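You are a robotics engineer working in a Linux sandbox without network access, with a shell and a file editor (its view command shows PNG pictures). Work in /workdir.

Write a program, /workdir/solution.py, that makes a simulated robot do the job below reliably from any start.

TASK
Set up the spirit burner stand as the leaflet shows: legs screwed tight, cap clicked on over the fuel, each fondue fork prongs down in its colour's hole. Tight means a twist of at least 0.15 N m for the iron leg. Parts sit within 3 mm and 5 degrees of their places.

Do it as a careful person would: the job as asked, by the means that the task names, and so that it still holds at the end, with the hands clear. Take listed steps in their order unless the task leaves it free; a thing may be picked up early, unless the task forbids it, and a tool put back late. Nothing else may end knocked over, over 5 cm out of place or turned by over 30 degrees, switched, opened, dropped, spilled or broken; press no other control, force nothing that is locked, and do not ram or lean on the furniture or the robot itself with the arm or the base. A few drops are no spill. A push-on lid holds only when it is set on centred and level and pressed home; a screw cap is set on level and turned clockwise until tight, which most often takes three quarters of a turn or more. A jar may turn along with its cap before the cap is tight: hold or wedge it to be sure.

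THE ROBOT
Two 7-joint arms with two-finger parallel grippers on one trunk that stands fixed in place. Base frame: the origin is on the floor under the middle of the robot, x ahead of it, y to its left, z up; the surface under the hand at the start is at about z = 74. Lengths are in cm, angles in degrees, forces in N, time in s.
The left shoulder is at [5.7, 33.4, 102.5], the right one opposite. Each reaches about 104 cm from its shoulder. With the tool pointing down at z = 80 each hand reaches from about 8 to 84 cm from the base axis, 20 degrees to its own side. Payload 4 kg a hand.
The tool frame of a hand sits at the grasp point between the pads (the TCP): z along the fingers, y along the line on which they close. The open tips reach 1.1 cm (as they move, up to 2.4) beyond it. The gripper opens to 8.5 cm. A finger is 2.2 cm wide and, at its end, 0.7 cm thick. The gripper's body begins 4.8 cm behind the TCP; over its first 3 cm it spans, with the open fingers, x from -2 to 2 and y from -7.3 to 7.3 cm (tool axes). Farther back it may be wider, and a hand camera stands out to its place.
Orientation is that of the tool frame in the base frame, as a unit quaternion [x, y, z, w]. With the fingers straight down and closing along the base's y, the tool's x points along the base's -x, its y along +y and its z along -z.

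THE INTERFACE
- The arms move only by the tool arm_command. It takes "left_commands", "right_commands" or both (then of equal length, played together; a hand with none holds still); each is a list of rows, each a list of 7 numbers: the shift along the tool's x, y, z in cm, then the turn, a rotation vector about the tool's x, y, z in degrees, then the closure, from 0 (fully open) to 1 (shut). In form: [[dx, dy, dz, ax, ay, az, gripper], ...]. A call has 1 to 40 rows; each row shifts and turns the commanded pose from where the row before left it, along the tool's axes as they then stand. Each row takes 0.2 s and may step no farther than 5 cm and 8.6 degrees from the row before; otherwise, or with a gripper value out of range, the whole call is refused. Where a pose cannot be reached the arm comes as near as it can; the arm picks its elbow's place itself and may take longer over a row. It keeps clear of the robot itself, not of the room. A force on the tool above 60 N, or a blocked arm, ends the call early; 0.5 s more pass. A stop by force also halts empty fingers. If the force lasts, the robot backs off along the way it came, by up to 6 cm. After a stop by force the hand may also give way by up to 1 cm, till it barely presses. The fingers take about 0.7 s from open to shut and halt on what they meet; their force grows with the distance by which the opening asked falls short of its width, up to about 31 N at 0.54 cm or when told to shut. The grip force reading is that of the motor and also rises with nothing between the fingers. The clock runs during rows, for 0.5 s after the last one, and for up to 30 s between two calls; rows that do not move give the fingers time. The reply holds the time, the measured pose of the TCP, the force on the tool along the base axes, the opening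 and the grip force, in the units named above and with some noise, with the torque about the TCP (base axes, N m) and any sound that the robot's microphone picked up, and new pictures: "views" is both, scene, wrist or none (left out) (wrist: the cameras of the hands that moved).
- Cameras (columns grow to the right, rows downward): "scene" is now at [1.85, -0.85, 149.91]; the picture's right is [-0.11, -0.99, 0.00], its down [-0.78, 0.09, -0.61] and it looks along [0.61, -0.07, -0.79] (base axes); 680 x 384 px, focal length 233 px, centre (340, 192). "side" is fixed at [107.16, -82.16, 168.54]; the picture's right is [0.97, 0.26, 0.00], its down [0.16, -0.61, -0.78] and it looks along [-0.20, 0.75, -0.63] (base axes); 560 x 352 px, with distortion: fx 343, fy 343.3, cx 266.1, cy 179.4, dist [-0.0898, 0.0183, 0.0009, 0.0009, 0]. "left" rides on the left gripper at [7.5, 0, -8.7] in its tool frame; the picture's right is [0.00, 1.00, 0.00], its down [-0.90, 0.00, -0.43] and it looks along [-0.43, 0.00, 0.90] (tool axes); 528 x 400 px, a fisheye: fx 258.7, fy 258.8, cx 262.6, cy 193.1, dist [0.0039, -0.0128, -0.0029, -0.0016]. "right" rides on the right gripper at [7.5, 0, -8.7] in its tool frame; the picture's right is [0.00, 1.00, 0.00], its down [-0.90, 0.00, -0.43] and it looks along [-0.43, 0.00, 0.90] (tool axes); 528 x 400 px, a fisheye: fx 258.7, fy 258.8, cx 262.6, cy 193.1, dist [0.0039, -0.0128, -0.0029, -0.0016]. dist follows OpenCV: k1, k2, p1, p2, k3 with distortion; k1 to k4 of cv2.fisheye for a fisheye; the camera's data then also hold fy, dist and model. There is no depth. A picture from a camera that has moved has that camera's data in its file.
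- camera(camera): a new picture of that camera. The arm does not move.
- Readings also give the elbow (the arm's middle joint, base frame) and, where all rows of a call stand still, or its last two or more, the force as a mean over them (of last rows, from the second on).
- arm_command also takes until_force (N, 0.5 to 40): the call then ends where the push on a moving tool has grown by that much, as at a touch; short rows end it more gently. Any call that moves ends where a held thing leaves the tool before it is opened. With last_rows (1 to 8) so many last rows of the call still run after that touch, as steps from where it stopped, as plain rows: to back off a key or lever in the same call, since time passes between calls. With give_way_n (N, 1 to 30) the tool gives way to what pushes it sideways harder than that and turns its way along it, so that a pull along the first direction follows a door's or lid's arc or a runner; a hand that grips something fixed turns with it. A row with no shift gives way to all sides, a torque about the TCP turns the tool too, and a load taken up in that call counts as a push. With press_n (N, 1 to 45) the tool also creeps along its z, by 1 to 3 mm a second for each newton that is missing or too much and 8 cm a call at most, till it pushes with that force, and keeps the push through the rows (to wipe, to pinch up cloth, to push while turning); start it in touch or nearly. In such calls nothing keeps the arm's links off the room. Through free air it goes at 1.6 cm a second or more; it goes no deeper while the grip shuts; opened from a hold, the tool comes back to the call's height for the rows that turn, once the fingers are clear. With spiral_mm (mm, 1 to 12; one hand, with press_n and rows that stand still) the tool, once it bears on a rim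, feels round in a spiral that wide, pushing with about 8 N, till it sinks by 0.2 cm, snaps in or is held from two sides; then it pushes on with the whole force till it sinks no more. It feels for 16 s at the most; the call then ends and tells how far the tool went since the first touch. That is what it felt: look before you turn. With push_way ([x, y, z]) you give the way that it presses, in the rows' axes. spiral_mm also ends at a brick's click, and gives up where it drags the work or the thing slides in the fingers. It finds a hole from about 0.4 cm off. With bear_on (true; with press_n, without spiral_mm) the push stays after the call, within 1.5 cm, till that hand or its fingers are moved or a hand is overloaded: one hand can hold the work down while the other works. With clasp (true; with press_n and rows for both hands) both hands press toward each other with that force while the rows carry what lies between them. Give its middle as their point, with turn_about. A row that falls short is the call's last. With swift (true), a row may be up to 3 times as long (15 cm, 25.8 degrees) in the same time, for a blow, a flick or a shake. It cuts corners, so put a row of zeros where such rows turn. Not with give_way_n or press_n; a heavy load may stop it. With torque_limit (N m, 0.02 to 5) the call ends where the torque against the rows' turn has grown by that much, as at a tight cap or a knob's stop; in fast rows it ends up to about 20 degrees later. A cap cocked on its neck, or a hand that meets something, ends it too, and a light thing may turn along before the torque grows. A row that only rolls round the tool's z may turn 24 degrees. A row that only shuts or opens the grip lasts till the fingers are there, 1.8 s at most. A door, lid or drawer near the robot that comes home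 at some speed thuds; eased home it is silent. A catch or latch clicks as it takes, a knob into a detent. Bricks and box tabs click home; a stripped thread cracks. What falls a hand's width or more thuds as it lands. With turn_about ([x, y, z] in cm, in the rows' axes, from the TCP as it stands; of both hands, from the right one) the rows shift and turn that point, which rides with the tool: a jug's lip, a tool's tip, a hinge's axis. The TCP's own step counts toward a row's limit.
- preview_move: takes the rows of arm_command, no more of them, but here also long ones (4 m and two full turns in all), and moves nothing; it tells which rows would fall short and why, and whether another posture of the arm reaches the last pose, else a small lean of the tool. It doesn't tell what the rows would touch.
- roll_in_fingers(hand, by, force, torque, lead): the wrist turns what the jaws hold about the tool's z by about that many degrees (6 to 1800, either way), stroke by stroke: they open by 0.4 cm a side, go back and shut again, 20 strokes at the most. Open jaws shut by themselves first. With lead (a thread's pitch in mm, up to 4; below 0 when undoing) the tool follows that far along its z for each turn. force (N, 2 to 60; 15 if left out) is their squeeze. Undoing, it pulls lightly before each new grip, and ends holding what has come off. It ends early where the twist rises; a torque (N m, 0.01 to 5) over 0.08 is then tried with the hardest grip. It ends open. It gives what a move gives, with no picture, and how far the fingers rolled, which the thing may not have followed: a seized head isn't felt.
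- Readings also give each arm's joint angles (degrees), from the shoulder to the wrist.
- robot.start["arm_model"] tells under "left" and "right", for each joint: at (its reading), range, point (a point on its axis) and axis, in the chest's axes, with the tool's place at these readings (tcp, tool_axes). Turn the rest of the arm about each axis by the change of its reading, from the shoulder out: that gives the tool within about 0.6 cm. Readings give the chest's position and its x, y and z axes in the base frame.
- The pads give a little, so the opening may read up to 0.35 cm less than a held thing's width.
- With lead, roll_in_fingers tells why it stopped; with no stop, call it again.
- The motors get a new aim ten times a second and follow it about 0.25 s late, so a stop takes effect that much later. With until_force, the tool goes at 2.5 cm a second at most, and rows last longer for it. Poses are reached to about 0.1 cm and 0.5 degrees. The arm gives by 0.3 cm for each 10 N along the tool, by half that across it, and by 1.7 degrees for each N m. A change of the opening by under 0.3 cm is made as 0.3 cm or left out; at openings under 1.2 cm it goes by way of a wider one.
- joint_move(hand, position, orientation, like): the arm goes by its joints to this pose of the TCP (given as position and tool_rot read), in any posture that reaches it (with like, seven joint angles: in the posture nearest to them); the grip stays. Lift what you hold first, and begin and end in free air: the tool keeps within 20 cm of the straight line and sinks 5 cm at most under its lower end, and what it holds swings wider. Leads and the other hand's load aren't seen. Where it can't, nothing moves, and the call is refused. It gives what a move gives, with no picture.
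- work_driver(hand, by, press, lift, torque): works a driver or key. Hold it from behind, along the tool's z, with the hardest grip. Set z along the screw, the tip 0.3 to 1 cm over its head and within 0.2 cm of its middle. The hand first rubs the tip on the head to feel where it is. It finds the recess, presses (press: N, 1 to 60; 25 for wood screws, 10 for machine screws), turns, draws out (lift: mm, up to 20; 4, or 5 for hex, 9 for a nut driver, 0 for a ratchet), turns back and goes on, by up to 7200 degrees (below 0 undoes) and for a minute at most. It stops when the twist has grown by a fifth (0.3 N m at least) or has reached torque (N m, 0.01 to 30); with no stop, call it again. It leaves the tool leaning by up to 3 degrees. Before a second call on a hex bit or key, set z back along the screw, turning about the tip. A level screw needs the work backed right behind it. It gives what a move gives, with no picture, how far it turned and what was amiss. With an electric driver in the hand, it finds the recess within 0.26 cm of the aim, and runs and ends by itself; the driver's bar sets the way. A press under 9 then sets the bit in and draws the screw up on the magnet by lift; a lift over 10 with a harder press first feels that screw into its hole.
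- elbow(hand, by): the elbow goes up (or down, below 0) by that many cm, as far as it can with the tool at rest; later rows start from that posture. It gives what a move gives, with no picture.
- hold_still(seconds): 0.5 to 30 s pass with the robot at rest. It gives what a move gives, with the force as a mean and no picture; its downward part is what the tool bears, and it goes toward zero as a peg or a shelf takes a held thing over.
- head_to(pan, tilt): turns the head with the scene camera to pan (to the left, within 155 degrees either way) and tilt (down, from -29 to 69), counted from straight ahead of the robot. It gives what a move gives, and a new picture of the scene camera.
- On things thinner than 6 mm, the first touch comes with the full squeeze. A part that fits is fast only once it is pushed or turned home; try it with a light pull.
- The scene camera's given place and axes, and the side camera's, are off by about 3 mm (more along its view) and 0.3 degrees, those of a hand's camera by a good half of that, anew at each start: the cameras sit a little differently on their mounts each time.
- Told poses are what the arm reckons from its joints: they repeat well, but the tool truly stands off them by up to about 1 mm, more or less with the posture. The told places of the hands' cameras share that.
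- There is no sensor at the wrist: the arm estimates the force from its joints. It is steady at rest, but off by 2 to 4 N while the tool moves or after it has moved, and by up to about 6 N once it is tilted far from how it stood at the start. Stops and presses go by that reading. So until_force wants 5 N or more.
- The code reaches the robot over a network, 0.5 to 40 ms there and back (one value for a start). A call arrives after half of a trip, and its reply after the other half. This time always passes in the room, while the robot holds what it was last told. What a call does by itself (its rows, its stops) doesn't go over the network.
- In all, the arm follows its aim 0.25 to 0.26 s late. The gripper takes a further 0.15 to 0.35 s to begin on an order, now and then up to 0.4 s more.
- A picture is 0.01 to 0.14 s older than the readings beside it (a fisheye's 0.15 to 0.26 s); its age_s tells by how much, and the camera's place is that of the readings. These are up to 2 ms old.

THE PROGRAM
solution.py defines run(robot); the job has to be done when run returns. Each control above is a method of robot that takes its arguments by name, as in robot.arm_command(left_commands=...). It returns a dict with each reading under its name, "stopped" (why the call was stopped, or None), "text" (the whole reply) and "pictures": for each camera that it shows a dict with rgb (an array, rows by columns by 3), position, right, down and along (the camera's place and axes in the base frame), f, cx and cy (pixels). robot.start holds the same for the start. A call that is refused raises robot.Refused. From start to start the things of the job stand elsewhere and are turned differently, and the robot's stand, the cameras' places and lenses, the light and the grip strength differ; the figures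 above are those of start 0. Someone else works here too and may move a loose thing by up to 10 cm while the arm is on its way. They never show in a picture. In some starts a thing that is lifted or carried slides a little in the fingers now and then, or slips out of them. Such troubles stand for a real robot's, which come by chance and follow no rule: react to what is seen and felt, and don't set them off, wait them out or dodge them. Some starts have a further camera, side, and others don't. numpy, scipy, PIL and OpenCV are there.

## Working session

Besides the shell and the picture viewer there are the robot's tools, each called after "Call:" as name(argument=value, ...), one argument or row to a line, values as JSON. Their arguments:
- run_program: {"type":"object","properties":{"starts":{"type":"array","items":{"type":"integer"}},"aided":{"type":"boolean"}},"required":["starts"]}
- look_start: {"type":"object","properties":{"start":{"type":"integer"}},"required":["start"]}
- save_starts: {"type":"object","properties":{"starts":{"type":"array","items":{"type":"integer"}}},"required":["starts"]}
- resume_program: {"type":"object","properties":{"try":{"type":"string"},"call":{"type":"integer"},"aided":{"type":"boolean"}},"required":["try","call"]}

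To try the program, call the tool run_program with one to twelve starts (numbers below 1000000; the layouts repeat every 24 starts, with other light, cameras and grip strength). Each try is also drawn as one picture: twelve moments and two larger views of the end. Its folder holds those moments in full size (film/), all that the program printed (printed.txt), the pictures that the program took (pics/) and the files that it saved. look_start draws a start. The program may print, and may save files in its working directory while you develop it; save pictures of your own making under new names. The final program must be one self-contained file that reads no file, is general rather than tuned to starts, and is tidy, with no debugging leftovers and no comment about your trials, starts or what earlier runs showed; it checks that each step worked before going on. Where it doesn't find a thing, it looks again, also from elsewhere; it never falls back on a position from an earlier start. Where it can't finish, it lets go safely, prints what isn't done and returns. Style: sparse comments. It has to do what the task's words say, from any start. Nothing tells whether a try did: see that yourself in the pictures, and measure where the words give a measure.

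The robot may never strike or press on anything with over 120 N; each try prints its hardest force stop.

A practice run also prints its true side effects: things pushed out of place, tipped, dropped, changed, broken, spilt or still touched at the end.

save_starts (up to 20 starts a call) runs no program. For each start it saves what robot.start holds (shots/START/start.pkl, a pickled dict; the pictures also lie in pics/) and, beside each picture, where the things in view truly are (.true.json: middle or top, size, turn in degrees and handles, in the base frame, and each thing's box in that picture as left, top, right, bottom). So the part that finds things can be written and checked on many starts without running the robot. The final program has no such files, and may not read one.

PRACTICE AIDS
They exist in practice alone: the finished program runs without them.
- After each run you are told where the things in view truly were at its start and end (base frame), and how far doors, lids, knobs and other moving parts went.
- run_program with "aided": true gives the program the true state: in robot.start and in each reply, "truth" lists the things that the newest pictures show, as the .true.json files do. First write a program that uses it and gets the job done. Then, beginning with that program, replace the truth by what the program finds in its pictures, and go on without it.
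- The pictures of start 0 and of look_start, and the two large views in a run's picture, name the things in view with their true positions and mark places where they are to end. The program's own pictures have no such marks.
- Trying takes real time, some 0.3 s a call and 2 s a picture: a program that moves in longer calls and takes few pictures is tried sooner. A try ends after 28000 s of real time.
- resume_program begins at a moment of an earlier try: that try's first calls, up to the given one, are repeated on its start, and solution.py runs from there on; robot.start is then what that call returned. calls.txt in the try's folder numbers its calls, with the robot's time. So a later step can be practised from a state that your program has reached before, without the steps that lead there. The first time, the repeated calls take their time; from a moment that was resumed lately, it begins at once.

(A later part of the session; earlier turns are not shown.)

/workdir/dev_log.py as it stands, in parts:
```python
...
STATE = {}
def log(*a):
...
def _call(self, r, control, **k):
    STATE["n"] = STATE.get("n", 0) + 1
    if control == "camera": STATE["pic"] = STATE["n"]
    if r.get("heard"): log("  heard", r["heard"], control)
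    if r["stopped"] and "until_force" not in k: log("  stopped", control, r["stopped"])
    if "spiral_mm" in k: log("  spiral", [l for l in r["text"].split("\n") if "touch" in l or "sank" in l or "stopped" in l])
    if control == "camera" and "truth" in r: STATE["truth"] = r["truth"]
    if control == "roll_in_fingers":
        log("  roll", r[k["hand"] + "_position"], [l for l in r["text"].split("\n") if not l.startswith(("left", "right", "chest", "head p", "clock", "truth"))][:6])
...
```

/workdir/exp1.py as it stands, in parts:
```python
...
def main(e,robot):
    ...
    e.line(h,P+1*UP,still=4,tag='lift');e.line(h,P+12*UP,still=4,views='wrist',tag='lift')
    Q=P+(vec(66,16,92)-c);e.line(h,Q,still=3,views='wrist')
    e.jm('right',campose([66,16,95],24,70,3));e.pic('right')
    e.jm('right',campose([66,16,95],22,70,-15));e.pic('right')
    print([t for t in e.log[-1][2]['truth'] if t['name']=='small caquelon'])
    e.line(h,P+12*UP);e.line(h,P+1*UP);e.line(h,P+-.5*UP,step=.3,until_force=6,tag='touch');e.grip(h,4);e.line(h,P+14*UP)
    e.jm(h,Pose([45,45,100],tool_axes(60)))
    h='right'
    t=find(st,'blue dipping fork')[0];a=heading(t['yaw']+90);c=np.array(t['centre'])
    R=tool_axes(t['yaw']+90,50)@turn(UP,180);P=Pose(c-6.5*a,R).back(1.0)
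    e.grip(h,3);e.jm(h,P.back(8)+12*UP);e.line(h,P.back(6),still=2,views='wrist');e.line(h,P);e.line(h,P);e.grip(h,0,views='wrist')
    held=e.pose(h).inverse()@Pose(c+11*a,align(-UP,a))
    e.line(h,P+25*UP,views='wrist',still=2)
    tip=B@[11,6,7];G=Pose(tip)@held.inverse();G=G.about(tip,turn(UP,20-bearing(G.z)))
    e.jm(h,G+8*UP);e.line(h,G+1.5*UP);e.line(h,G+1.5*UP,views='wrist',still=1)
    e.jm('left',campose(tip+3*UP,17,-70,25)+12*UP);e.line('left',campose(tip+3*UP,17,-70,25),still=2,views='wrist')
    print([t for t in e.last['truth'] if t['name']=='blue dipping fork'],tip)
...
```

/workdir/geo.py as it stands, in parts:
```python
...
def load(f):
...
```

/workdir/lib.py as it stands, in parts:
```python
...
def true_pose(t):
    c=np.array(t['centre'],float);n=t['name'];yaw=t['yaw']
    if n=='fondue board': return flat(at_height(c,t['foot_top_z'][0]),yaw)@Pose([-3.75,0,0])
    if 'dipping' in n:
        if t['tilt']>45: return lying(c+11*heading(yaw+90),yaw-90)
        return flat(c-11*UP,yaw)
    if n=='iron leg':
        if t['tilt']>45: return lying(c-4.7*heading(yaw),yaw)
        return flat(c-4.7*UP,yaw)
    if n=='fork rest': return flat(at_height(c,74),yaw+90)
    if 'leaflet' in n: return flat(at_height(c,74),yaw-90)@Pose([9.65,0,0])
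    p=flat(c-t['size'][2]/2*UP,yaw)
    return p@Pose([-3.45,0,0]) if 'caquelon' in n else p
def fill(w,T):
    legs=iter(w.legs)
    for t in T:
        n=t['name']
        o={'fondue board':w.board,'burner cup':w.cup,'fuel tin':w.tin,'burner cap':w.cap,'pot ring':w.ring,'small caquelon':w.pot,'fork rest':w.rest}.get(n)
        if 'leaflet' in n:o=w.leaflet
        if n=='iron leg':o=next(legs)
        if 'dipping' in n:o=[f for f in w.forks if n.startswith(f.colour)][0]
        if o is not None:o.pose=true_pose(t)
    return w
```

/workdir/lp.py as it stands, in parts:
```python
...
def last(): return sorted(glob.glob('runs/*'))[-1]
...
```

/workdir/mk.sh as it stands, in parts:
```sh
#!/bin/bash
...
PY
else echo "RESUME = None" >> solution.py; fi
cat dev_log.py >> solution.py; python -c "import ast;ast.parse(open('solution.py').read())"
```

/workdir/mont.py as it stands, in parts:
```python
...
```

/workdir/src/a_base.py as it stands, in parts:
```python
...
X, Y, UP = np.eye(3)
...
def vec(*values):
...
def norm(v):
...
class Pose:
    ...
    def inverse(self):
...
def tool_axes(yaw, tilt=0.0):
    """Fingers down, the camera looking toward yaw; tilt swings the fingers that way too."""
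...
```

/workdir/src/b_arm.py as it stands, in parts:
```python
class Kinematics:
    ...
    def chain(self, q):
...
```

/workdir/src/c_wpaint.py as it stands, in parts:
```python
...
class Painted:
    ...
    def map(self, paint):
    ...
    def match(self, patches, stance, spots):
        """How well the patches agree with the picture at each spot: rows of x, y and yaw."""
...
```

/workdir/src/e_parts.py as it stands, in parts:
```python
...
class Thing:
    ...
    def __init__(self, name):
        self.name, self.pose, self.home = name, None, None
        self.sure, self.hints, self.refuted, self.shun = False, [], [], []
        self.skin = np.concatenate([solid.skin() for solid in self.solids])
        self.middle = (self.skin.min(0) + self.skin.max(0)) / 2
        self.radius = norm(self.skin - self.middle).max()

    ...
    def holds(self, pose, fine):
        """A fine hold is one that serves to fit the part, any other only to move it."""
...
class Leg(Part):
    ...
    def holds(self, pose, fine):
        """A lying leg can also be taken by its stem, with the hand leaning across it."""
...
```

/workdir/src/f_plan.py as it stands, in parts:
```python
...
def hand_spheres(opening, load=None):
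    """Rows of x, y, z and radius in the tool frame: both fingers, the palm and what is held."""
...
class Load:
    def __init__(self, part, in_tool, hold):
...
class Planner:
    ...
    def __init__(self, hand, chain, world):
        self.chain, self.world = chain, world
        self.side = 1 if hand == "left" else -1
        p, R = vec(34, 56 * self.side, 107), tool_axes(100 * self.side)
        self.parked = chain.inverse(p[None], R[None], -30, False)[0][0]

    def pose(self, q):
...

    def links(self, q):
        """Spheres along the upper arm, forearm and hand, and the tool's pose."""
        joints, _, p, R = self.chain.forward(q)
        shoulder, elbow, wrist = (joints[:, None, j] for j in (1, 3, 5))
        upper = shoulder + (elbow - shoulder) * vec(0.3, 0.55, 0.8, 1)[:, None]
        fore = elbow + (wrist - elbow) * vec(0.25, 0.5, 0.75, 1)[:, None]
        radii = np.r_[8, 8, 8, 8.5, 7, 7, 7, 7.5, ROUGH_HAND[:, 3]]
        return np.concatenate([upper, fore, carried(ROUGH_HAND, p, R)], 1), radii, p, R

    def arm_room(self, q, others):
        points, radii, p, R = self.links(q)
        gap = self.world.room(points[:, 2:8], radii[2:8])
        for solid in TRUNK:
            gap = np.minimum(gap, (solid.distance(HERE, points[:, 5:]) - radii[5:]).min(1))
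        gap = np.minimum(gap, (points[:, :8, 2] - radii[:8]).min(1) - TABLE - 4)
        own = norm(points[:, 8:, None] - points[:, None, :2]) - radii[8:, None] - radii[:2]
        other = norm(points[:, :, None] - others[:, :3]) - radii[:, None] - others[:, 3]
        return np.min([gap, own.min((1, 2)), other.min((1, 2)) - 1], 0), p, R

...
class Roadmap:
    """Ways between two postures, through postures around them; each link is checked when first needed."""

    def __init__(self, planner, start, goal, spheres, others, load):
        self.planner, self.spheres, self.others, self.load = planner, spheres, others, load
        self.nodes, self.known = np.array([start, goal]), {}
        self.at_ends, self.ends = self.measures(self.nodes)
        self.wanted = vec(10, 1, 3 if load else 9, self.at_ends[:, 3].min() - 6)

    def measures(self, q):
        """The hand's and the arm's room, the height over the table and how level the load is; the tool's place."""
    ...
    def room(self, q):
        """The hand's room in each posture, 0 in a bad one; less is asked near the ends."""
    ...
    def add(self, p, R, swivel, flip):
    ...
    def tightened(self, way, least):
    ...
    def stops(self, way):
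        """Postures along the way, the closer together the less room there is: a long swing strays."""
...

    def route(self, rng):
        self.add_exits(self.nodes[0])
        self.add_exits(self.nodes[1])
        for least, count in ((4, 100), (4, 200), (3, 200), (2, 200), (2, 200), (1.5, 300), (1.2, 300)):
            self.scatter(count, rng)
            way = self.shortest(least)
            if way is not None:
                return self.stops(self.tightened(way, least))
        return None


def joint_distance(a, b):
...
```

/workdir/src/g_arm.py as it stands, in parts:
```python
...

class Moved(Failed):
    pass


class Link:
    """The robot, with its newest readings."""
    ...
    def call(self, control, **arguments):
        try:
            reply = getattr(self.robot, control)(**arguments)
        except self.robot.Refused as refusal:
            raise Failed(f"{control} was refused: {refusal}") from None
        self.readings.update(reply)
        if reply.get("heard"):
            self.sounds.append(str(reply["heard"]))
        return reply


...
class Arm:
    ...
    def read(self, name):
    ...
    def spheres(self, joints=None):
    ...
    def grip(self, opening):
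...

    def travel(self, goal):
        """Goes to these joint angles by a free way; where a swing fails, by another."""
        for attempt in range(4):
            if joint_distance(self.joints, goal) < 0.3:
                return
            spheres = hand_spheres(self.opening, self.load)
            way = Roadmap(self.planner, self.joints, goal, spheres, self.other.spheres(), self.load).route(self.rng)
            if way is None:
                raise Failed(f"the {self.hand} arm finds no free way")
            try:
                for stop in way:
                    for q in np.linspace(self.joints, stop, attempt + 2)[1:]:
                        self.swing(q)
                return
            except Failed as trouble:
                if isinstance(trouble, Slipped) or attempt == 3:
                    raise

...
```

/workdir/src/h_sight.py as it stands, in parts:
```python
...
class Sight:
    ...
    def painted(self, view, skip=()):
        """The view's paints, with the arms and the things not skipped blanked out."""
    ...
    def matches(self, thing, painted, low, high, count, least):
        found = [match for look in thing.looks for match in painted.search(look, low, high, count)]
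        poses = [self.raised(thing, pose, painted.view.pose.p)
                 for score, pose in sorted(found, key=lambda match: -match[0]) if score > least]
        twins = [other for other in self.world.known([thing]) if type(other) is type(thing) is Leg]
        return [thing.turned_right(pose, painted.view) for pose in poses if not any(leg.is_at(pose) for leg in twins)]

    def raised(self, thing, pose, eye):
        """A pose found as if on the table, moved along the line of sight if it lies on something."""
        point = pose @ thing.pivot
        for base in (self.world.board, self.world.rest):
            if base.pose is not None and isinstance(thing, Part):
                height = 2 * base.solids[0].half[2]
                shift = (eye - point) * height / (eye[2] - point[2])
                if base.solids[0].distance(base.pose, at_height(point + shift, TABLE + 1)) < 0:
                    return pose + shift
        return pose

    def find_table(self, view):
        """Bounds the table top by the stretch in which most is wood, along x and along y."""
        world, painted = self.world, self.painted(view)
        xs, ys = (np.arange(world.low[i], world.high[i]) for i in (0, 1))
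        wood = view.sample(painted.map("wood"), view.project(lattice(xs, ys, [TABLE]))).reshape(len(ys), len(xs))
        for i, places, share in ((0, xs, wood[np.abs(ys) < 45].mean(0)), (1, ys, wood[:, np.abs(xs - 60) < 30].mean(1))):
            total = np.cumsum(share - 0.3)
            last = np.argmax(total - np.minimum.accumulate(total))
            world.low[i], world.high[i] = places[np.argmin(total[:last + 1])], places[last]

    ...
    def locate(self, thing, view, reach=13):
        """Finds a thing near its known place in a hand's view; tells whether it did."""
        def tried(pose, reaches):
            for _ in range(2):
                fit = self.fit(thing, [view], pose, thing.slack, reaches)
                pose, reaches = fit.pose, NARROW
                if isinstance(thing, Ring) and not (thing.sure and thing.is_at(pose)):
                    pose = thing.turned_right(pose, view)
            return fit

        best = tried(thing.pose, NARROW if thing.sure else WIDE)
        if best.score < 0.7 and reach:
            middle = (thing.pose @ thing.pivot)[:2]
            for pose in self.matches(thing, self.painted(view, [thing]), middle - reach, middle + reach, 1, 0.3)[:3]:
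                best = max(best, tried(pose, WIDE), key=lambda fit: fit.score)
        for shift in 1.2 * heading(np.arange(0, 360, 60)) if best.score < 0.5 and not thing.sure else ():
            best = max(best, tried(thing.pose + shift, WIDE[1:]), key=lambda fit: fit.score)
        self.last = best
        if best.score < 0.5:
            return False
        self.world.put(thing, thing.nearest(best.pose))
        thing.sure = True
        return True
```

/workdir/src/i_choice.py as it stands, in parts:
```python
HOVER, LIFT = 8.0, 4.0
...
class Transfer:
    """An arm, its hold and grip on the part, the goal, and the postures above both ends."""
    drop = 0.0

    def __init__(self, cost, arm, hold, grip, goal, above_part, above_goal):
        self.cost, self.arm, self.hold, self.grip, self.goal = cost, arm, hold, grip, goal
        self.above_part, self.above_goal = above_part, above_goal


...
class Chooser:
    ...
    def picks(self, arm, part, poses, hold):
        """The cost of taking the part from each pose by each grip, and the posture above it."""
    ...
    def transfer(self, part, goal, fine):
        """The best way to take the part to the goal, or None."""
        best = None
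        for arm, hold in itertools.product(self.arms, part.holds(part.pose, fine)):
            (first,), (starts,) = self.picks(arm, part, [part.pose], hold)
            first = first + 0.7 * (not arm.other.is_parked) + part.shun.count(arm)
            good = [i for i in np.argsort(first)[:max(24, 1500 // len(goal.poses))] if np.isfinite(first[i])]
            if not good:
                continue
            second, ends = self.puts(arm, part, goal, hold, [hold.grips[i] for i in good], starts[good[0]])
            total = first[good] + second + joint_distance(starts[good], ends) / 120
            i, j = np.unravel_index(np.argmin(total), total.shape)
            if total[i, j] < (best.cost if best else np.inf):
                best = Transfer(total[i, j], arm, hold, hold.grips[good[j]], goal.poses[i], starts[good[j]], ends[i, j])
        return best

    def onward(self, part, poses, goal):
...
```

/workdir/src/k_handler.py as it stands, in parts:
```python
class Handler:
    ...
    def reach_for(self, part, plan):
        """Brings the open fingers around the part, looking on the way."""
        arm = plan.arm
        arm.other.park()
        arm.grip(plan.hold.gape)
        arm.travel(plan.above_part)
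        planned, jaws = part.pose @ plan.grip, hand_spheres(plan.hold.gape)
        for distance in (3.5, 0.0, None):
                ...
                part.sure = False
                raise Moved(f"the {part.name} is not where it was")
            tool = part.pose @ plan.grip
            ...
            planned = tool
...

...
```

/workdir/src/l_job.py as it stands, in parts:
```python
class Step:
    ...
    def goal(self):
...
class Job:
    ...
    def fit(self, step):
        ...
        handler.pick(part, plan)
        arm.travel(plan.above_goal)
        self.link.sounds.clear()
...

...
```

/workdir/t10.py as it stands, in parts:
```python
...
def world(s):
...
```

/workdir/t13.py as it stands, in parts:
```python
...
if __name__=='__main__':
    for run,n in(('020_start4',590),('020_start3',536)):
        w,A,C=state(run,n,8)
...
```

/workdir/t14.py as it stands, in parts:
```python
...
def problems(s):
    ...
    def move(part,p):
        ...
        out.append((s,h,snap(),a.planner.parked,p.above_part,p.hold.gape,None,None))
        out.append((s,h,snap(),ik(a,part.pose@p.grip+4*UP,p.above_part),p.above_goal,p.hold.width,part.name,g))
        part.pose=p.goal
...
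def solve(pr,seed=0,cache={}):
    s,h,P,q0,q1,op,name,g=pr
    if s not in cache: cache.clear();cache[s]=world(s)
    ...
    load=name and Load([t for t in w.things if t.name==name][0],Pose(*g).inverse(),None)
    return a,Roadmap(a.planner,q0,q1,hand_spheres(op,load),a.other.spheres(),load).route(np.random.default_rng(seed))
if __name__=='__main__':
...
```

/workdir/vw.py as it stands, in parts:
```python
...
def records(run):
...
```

```bash
cd /workdir && awk -F'[][]' '{split($2,a," "); t=a[1]+0; if ((t>1257&&t<1330)||(t>1520&&t<1700)) print}' runs/020_start4/log.txt | cut -c1-190; grep -A14 "grasp red fork" runs/020_start5/log.txt | cut -c1-190 | head -30
```

```text
[1267s c648] survey unsure: [] missing: []
[1267s c648] grasp red fork left cost 4.5 tilt 45 to [63.86 14.77 76.05]
[1274s c653]   locate red fork True 1.00/153 at [43.01  6.68 74.55] by [-0.02 -0.01  0.  ] 0.1deg
[1278s c656]   locate red fork True 1.00/129 at [43.01  6.71 74.55] by [0.01 0.03 0.  ] 0.2deg
[1281s c659]   locate red fork True 1.00/105 at [43.03  6.69 74.55] by [ 0.01 -0.02 -0.  ] 0.2deg
[1286s c664]   grasped 1.09
[1288s c667]     fit red fork hand 1.00/61 [-0.   -0.01  0.04  0.   -0.   -0.07] sd [0.01 0.01 0.07 0.2  0.15 0.1 ]
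[1299s c672]     fit red fork hand 0.74/61 [-0.   -0.03 -0.05  0.01 -0.    0.01] sd [0.01 0.02 0.02 0.15 0.15 0.2 ]
[1299s c672]     fit red fork hand 0.74/61 [-0.01 -0.06 -0.11 -0.19  2.18  0.03] sd [0.15 0.02 0.14 0.17 6.91 0.5 ]
[1299s c672]     fit board aim 0.90/49 [-0.04  0.04  0.    0.   -0.   -0.05] sd [0.08 0.05 0.   0.   0.   0.48]
[1302s c675]     fit red fork hand 0.87/61 [-0.   -0.02 -0.    0.03  0.    0.01] sd [0.01 0.01 0.02 0.12 0.15 0.2 ]
[1302s c675]     fit board aim 0.90/101 [-0.   -0.   -0.    0.    0.    0.01] sd [0.06 0.03 0.   0.   0.   0.34]
[1313s c679]   LOWERED red fork 0.05 off [0.01 0.  ] F [ 0.2 -0.2 -2.4]
[1317s c683]   locate red fork True 0.57/122 at [65.   15.4  93.55] by [1.18 0.61 0.  ] 2.0deg
[1317s c683] DONE red fork [14.98 -7.24  2.05] -75.0 lean 0.0
[1324s c687] survey unsure: [] missing: []
[1324s c687] grasp yellow fork left cost 4.2 tilt 45 to [59.85 14.36 76.05]
[1525s c783] !! the left arm finds no free way
[1541s c789] survey unsure: [('yellow fork', [56.0, -22.0])] missing: []
[1545s c792]   locate yellow fork True 0.70/153 at [ 56.07 -22.36  77.78] by [0.26 0.13 0.  ] 0.9deg
[1545s c792] grasp yellow fork left cost 4.5 tilt 45 to [59.85 14.36 76.05]
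[1564s c800]   locate yellow fork True 0.77/153 at [ 55.82 -22.52  77.78] by [-0.25 -0.16  0.  ] 0.4deg
[1568s c803]   locate yellow fork True 0.71/129 at [ 56.05 -22.48  77.78] by [ 0.23  0.04 -0.  ] 0.1deg
[1571s c806]   locate yellow fork False 0.50/103 at [ 56.21 -22.44  77.78] by [ 0.16  0.05 -0.  ] 0.2deg
[1575s c811]   stopped arm_command stopped in row 2 (left hand): the held thing left the tool; the commanded pose is now the measured one
[1575s c811] !! 1575 s: the fingers missed the yellow fork
[1594s c819] survey unsure: [('yellow fork', [56.0, -22.0])] missing: []
[1598s c822]   locate yellow fork True 0.66/153 at [ 56.3  -23.34  77.78] by [ 0.25 -0.86  0.  ] 2.0deg
[1598s c822] grasp yellow fork left cost 5.5 tilt 45 to [59.85 14.36 76.05]
[1617s c829]   locate yellow fork True 0.77/153 at [ 56.04 -23.51  77.78] by [-0.26 -0.17  0.  ] 0.0deg
[1621s c832]   locate yellow fork True 0.71/129 at [ 56.25 -23.49  77.78] by [ 0.21  0.01 -0.  ] 0.2deg
[1624s c835]   locate yellow fork True 0.54/101 at [ 56.06 -23.58  77.78] by [-0.19 -0.08 -0.  ] 0.4deg
[1629s c840] !! 1629 s: the fingers missed the yellow fork
[1647s c847] survey unsure: [('yellow fork', [56.0, -24.0])] missing: []
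[1651s c850]   locate yellow fork True 0.71/153 at [ 56.14 -22.28  77.78] by [ 0.08  1.29 -0.  ] 2.3deg
[1651s c850] grasp yellow fork left cost 4.5 tilt 45 to [59.85 14.36 76.05]
[1670s c858]   locate yellow fork True 0.82/153 at [ 55.88 -22.34  77.78] by [-0.27 -0.06  0.  ] 1.0deg
[1674s c861]   locate yellow fork True 0.81/129 at [ 56.12 -22.33  77.78] by [ 0.24  0.02 -0.  ] 0.3deg
[1677s c864]   locate yellow fork False 0.48/103 at [ 56.17 -22.26  77.78] by [ 0.05  0.06 -0.  ] 0.2deg
[1682s c869] !! 1682 s: the fingers missed the yellow fork
[1260s c661] grasp red fork left cost 7.2 tilt 0 to [31.74 20.5  74.55]
[1273s c666]   locate red fork True 0.90/153 at [67.18 13.32 76.1 ] by [-0.1  -0.08 -0.  ] 0.0deg
[1276s c669]   locate red fork True 0.91/152 at [67.11 13.28 76.1 ] by [-0.07 -0.03 -0.  ] 0.2deg
[1280s c672]   locate red fork True 0.82/136 at [67.05 13.27 76.1 ] by [-0.06 -0.01 -0.  ] 0.0deg
[1284s c677]   grasped 1.08
[1286s c680]     fit red fork hand 0.90/100 [ 0.    0.01  0.07 -0.01 -0.    0.08] sd [0.01 0.01 0.04 0.2  0.15 0.13]
[1292s c684]     fit red fork hand 1.00/101 [-0.   -0.    0.03  0.   -0.01  0.02] sd [0.01 0.01 0.03 0.2  0.15 0.11]
[1299s c690]   LOWERED red fork -0.14 off [-0.04 -0.02] F [0.1 1.1 0.7]
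[1303s c694]   locate red fork True 0.92/153 at [46.92 29.32 74.55] by [ 0.02  0.07 -0.  ] 0.1deg
[1303s c694] grasp red fork left cost 4.0 tilt 45 to [ 59.74 -19.08  76.05]
[1317s c699]   locate red fork True 0.90/153 at [46.91 29.27 74.55] by [-0.02 -0.05  0.  ] 0.1deg
[1320s c702]   locate red fork True 0.92/129 at [46.95 29.31 74.55] by [0.04 0.05 0.  ] 0.0deg
[1324s c705]   locate red fork True 0.87/103 at [46.96 29.33 74.55] by [ 0.01  0.02 -0.  ] 0.1deg
[1328s c710]   grasped 1.08
[1331s c713]     fit red fork hand 0.74/61 [-0.   -0.01  0.02 -0.   -0.    0.05] sd [0.01 0.02 0.07 0.2  0.15 0.12]
[1331s c713]     fit red fork hand 0.77/61 [ 0.01  0.01  0.35 -0.01  4.69 -0.09] sd [0.13 0.02 0.32 0.5  4.71 0.14]
[1331s c713] !! 1331 s: the left arm finds no free way
[1341s c717]     fit red fork hand 0.66/61 [ 0.    0.02 -0.   -0.01  0.    0.13] sd [0.01 0.02 0.07 0.2  0.15 0.11]
[1341s c717]     fit red fork hand 0.79/61 [ 0.02 -0.01  0.38  0.    5.15  0.26] sd [0.12 0.02 0.31 0.5  4.44 0.13]
[1348s c723]   LOWERED red fork -0.10 off [-0.04 -0.02] F [-1.2  2.2  1.7]
[1352s c727]   locate red fork True 0.98/129 at [46.89 29.23 74.55] by [-0.01 -0.02 -0.  ] 0.3deg
[1357s c731] survey unsure: [] missing: []
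[1357s c731] grasp red fork left cost 3.9 tilt 45 to [ 59.74 -19.08  76.05]
[1364s c736]   locate red fork True 0.93/153 at [46.87 29.2  74.55] by [-0.03 -0.03  0.  ] 0.1deg
[1367s c739]   locate red fork True 0.86/129 at [46.9  29.21 74.55] by [0.03 0.   0.  ] 0.1deg
[1370s c742]   locate red fork True 0.89/103 at [46.91 29.23 74.55] by [ 0.01  0.02 -0.  ] 0.0deg
[1375s c747]   grasped 1.08
[1377s c750]     fit red fork hand 0.72/61 [-0.    0.03  0.02 -0.01 -0.    0.21] sd [0.01 0.02 0.08 0.2  0.15 0.11]
[1377s c750]     fit red fork hand 0.89/63 [-0.    0.02  0.43 -0.01  2.9   0.36] sd [0.13 0.01 0.3  0.5  4.11 0.11]
[1377s c750] !! 1377 s: the left arm finds no free way
```

```bash
cd /workdir && python - <<'E'
from lib import *
import vw
names={'burner cup':'burner cup','fuel tin':'fuel tin','burner cap':'burner cap','pot ring':'pot ring','caquelon':'small caquelon'}
for run in ('020_start2','020_start3','020_start4','020_start5'):
    R=vw.records(run);seen=set();last={};o=[]
    for r in R:
        if r['kind']=='locate': last.pop(r['name'],None);continue
        n=r['name']
        if n=='board' or (r['n'],n) in seen or not r['truth']: continue
        seen.add((r['n'],n));T=Pose(*r['tool'])
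        tn=names.get(n) or ('iron leg' if 'leg' in n else n.replace('fork','dipping fork'))
        c=[t for t in r['truth'] if t['name']==tn]
        if not c: continue
        t=min(c,key=lambda t:norm(t['centre']-T.p));W=Pose(*r['world'][n])
        if norm(W.p-T.p)>20 or norm(np.array(t['centre'])-T.p)>12: continue
        loc=T.inverse()@np.array(t['centre'])
        if n in last and norm(loc-last[n])>0.25 and norm(loc-last[n])<3: o.append(f"{r['n']} {n} {(loc-last[n]).round(1)}")
        last[n]=loc
    print(run,o)
E
```

```text
020_start2 []
020_start3 ['180 burner cap [ 0.3 -0.1 -1.5]']
020_start4 ['81 burner cup [0.1 0.1 0.3]', '430 leg 3 [ 0.3 -0.   0. ]', '614 red fork [ 1.1  0.  -1.7]']
020_start5 []
```

```bash
cd /workdir && python - <<'E'
def sub(f,a,b):
    s=open(f).read(); assert s.count(a)==1,(f,a,s.count(a)); open(f,'w').write(s.replace(a,b))
f='src/i_choice.py'
sub(f,'''    """An arm, its hold and grip on the part, the goal, and the postures above both ends."""
    drop = 0.0
''','''    """An arm, its hold and grip on the part, the goal, the postures above both ends and a way between them."""
    drop, way = 0.0, ()
''')
sub(f,'''        best = None
        for arm, hold in itertools.product(self.arms, part.holds(part.pose, fine)):
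            (first,), (starts,) = self.picks(arm, part, [part.pose], hold)
            first = first + 0.7 * (not arm.other.is_parked) + part.shun.count(arm)
''','''        plans = []
        for arm, hold in itertools.product(self.arms, part.holds(part.pose, fine)):
            (first,), (starts,) = self.picks(arm, part, [part.pose], hold)
            first = first + 0.7 * (not arm.other.is_parked)
''')
sub(f,'''            total = first[good] + second + joint_distance(starts[good], ends) / 120
            i, j = np.unravel_index(np.argmin(total), total.shape)
            if total[i, j] < (best.cost if best else np.inf):
                best = Transfer(total[i, j], arm, hold, hold.grips[good[j]], goal.poses[i], starts[good[j]], ends[i, j])
        return best
''','''            total = first[good] + second + joint_distance(starts[good], ends) / 120 + 2 * (starts[good, 5] * ends[..., 5] < 0)
            plans += [Transfer(total[i, j], arm, hold, hold.grips[good[j]], goal.poses[i], starts[good[j]], ends[i, j])
                      for i, j in np.argwhere(np.isfinite(total))]
        for _ in range(4):
            if not plans:
                break
            plan = min(plans, key=lambda plan: plan.cost)
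            arm = plan.arm
            lifted = arm.planner.like(part.pose @ plan.grip + LIFT * UP, plan.above_part)
            plan.way = Roadmap(arm.planner, lifted, plan.above_goal, plan.hold.width, Load(part, plan.grip.inverse(), plan.hold),
                               arm.other.spheres(arm.other.planner.parked)).route(arm.rng)
            if plan.way:
                return plan
            plans = [other for other in plans if other.arm is not arm or 50 < joint_distance(other.above_part, plan.above_part)
                     + joint_distance(other.above_goal, plan.above_goal)]
        return None
''')
f='src/f_plan.py'
sub(f,'''    def links(self, q):''','''    def like(self, pose, q):
        """The joint angles for a pose in the same posture as q."""
        return self.chain.inverse(pose.p[None], pose.R[None], q[2], q[5] < 0)[0][0]

    def links(self, q):''')
sub(f,'''        p, R = vec(34, 56 * self.side, 107), tool_axes(100 * self.side)
        self.parked = chain.inverse(p[None], R[None], -30, False)[0][0]
''','''        self.parked = self.like(Pose([34, 56 * side, 107], tool_axes(100 * side)), vec(0, 0, -30, 0, 0, 90, 0))
''')
sub(f,"self.side = 1 if","side = 1 if")
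sub(f,'''    def __init__(self, planner, start, goal, spheres, others, load):
        self.planner, self.spheres, self.others, self.load = planner, spheres, others, load
        self.nodes, self.known = np.array([start, goal]), {}
        self.at_ends, self.ends = self.measures(self.nodes)
''','''    def __init__(self, planner, start, goal, opening, load, others, hints=()):
        self.planner, self.spheres, self.load, self.others = planner, hand_spheres(opening, load), load, others
        self.nodes, self.known = np.array([start, goal, *hints]), {}
        self.at_ends, self.ends = self.measures(self.nodes[:2])
''')
sub(f,'''    def route(self, rng):
''','''    def route(self, rng):
        """The postures to pass through; none if no way is found."""
''')
sub(f,'''                return self.stops(self.tightened(way, least))
        return None''','''                return self.stops(self.tightened(way, least))
        return []''')
f='src/g_arm.py'
sub(f,'def travel(self, goal):','def travel(self, goal, hints=()):')
sub(f,'''            spheres = hand_spheres(self.opening, self.load)
            way = Roadmap(self.planner, self.joints, goal, spheres, self.other.spheres(), self.load).route(self.rng)
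            if way is None:
''','''            way = Roadmap(self.planner, self.joints, goal, self.opening, self.load, self.other.spheres(), hints).route(self.rng)
            if not way:
''')
sub(f,'''class Moved(Failed):
    pass


''','')
s=open('src/k_handler.py').read().replace('raise Moved','raise Failed').replace('arm.travel(plan.above_goal)','arm.travel(plan.above_goal, plan.way)');open('src/k_handler.py','w').write(s)
sub('src/l_job.py','arm.travel(plan.above_goal)','arm.travel(plan.above_goal, plan.way)')
sub('src/e_parts.py','self.sure, self.hints, self.refuted, self.shun = False, [], [], []','self.sure, self.hints, self.refuted = False, [], []')
sub('t14.py',"Roadmap(a.planner,q0,q1,hand_spheres(op,load),a.other.spheres(),load).route(np.random.default_rng(seed))","Roadmap(a.planner,q0,q1,op,load,a.other.spheres(),hints).route(np.random.default_rng(seed)) or None")
sub('t14.py',"p.above_goal,p.hold.width,part.name,g))","p.above_goal,p.hold.width,part.name,g,p.way))")
sub('t14.py',"s,h,P,q0,q1,op,name,g=pr","s,h,P,q0,q1,op,name,g=pr[:8];hints=pr[8] if len(pr)>8 else ()")
E
grep -n "\.side" src/*.py; export OMP_NUM_THREADS=1 OPENBLAS_NUM_THREADS=1; time python t14.py make; time python t14.py run 1
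```

```text
fails [(1138, 20, 'blue fork')]
None 858 mean cpu,n,time,top [  0.    2.8   5.7 103.9] max [  0.9   6.   13.3 122. ]
cup 26 mean cpu,n,time,top [ 0.1  2.3  2.5 90.8] max [  0.2   4.    5.7 101.1]
tin 27 mean cpu,n,time,top [ 0.1  2.2  2.8 93.1] max [  0.2   4.    5.6 107.6]
cap 24 mean cpu,n,time,top [ 0.1  2.3  2.9 91.4] max [  0.1   4.    6.9 105.4]
leg 164 mean cpu,n,time,top [ 0.1  2.7  4.6 92.3] max [  0.4   5.    9.8 109.7]
ring 24 mean cpu,n,time,top [ 0.1  2.2  3.6 93.9] max [ 0.1  4.   7.3 96.6]
caq 25 mean cpu,n,time,top [ 0.2  3.2  6.7 97.6] max [  1.4   7.   12.7 106. ]
fork 138 mean cpu,n,time,top [  0.5   3.9   7.1 103.8] max [  3.8   7.   14.2 122. ]
real	3m32.580s
user	6m26.299s
sys	0m0.984s

real	1m9.592s
user	2m17.015s
sys	0m0.404s
```

```bash
cd /workdir && python - <<'E'
def sub(f,a,b):
    s=open(f).read(); assert s.count(a)==1,(f,a,s.count(a)); open(f,'w').write(s.replace(a,b))
f='src/f_plan.py'
sub(f,"others, hints=()):","others):")
sub(f,"np.array([start, goal, *hints]), {}","np.array([start, goal]), {}")
sub(f,"self.measures(self.nodes[:2])","self.measures(self.nodes)")
sub(f,'''    def route(self, rng):
        """The postures to pass through; none if no way is found."""
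''','''    def route(self, rng, planned=()):
        """The postures to pass through, those planned if they still serve; none if no way is found."""
        way = [self.nodes[0], *planned]
        if planned and self.room(np.concatenate(list(map(joint_line, way, way[1:])))).min() > 1.2:
            return planned
''')
f='src/g_arm.py'
sub(f,'hints=()','planned=()')
sub(f,'''self.other.spheres(), hints).route(self.rng)''','''self.other.spheres()).route(self.rng, planned)
            planned = ()''')
sub('t14.py',"a.other.spheres(),hints).route(np.random.default_rng(seed))","a.other.spheres()).route(np.random.default_rng(seed),hints)")
f='src/h_sight.py'
sub(f,'''        poses = [self.raised(thing, pose, painted.view.pose.p)
                 for score, pose in sorted(found, key=lambda match: -match[0]) if score > least]
''','''        poses = [level for score, pose in sorted(found, key=lambda match: -match[0]) if score > least
                 for level in self.levels(thing, pose, painted.view.pose.p)]
''')
s=open(f).read();i=s.index('    def raised');j=s.index('    def find_table')
s=s[:i]+'''    def levels(self, thing, pose, eye):
        """A pose found as if on the table; moved along the line of sight too where it may lie on something."""
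        point = pose @ thing.pivot
        for base in (self.world.board, self.world.rest):
            if base.pose is not None and isinstance(thing, Part):
                plate = base.solids[0]
                shift = (eye - point) * 2 * plate.half[2] / (eye[2] - point[2])
                outside = (np.abs((base.pose @ plate.frame).inverse() @ (point + shift)) - plate.half)[:2].max()
                if outside < 3:
                    return [pose + shift] if outside < -3 else [pose + shift, pose][::1 if outside < -1 else -1]
        return [pose]

'''+s[j:]
open(f,'w').write(s)
sub(f,"if best.score < 0.7 and reach:","if best.score < (0.7 if thing.sure else 0.9) and reach:")
sub(f,"middle + reach, 1, 0.3)[:3]:","middle + reach, 1, 0.3)[:4]:")
sub('dev_log.py','''    if control == "roll_in''','''    if r["stopped"] and "left the tool" in r["stopped"]: STATE["watch"] = [a.load.part.name for a in STATE["job"].arms if a.load]
    if STATE.get("watch") and k.get("camera") == "scene" and "truth" in r:
        log("  LANDED", [(t["name"], t["centre"], t["tilt"]) for t in r["truth"] if STATE["watch"][0].split()[0 if "fork" in STATE["watch"][0] or "leg" in STATE["watch"][0] else -1] in t["name"]]); STATE["watch"] = None
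    if control == "roll_in''')
E
export OMP_NUM_THREADS=1 OPENBLAS_NUM_THREADS=1; python t14.py run 1 | head -1; ./mk.sh 12
```

```text
fails []
```

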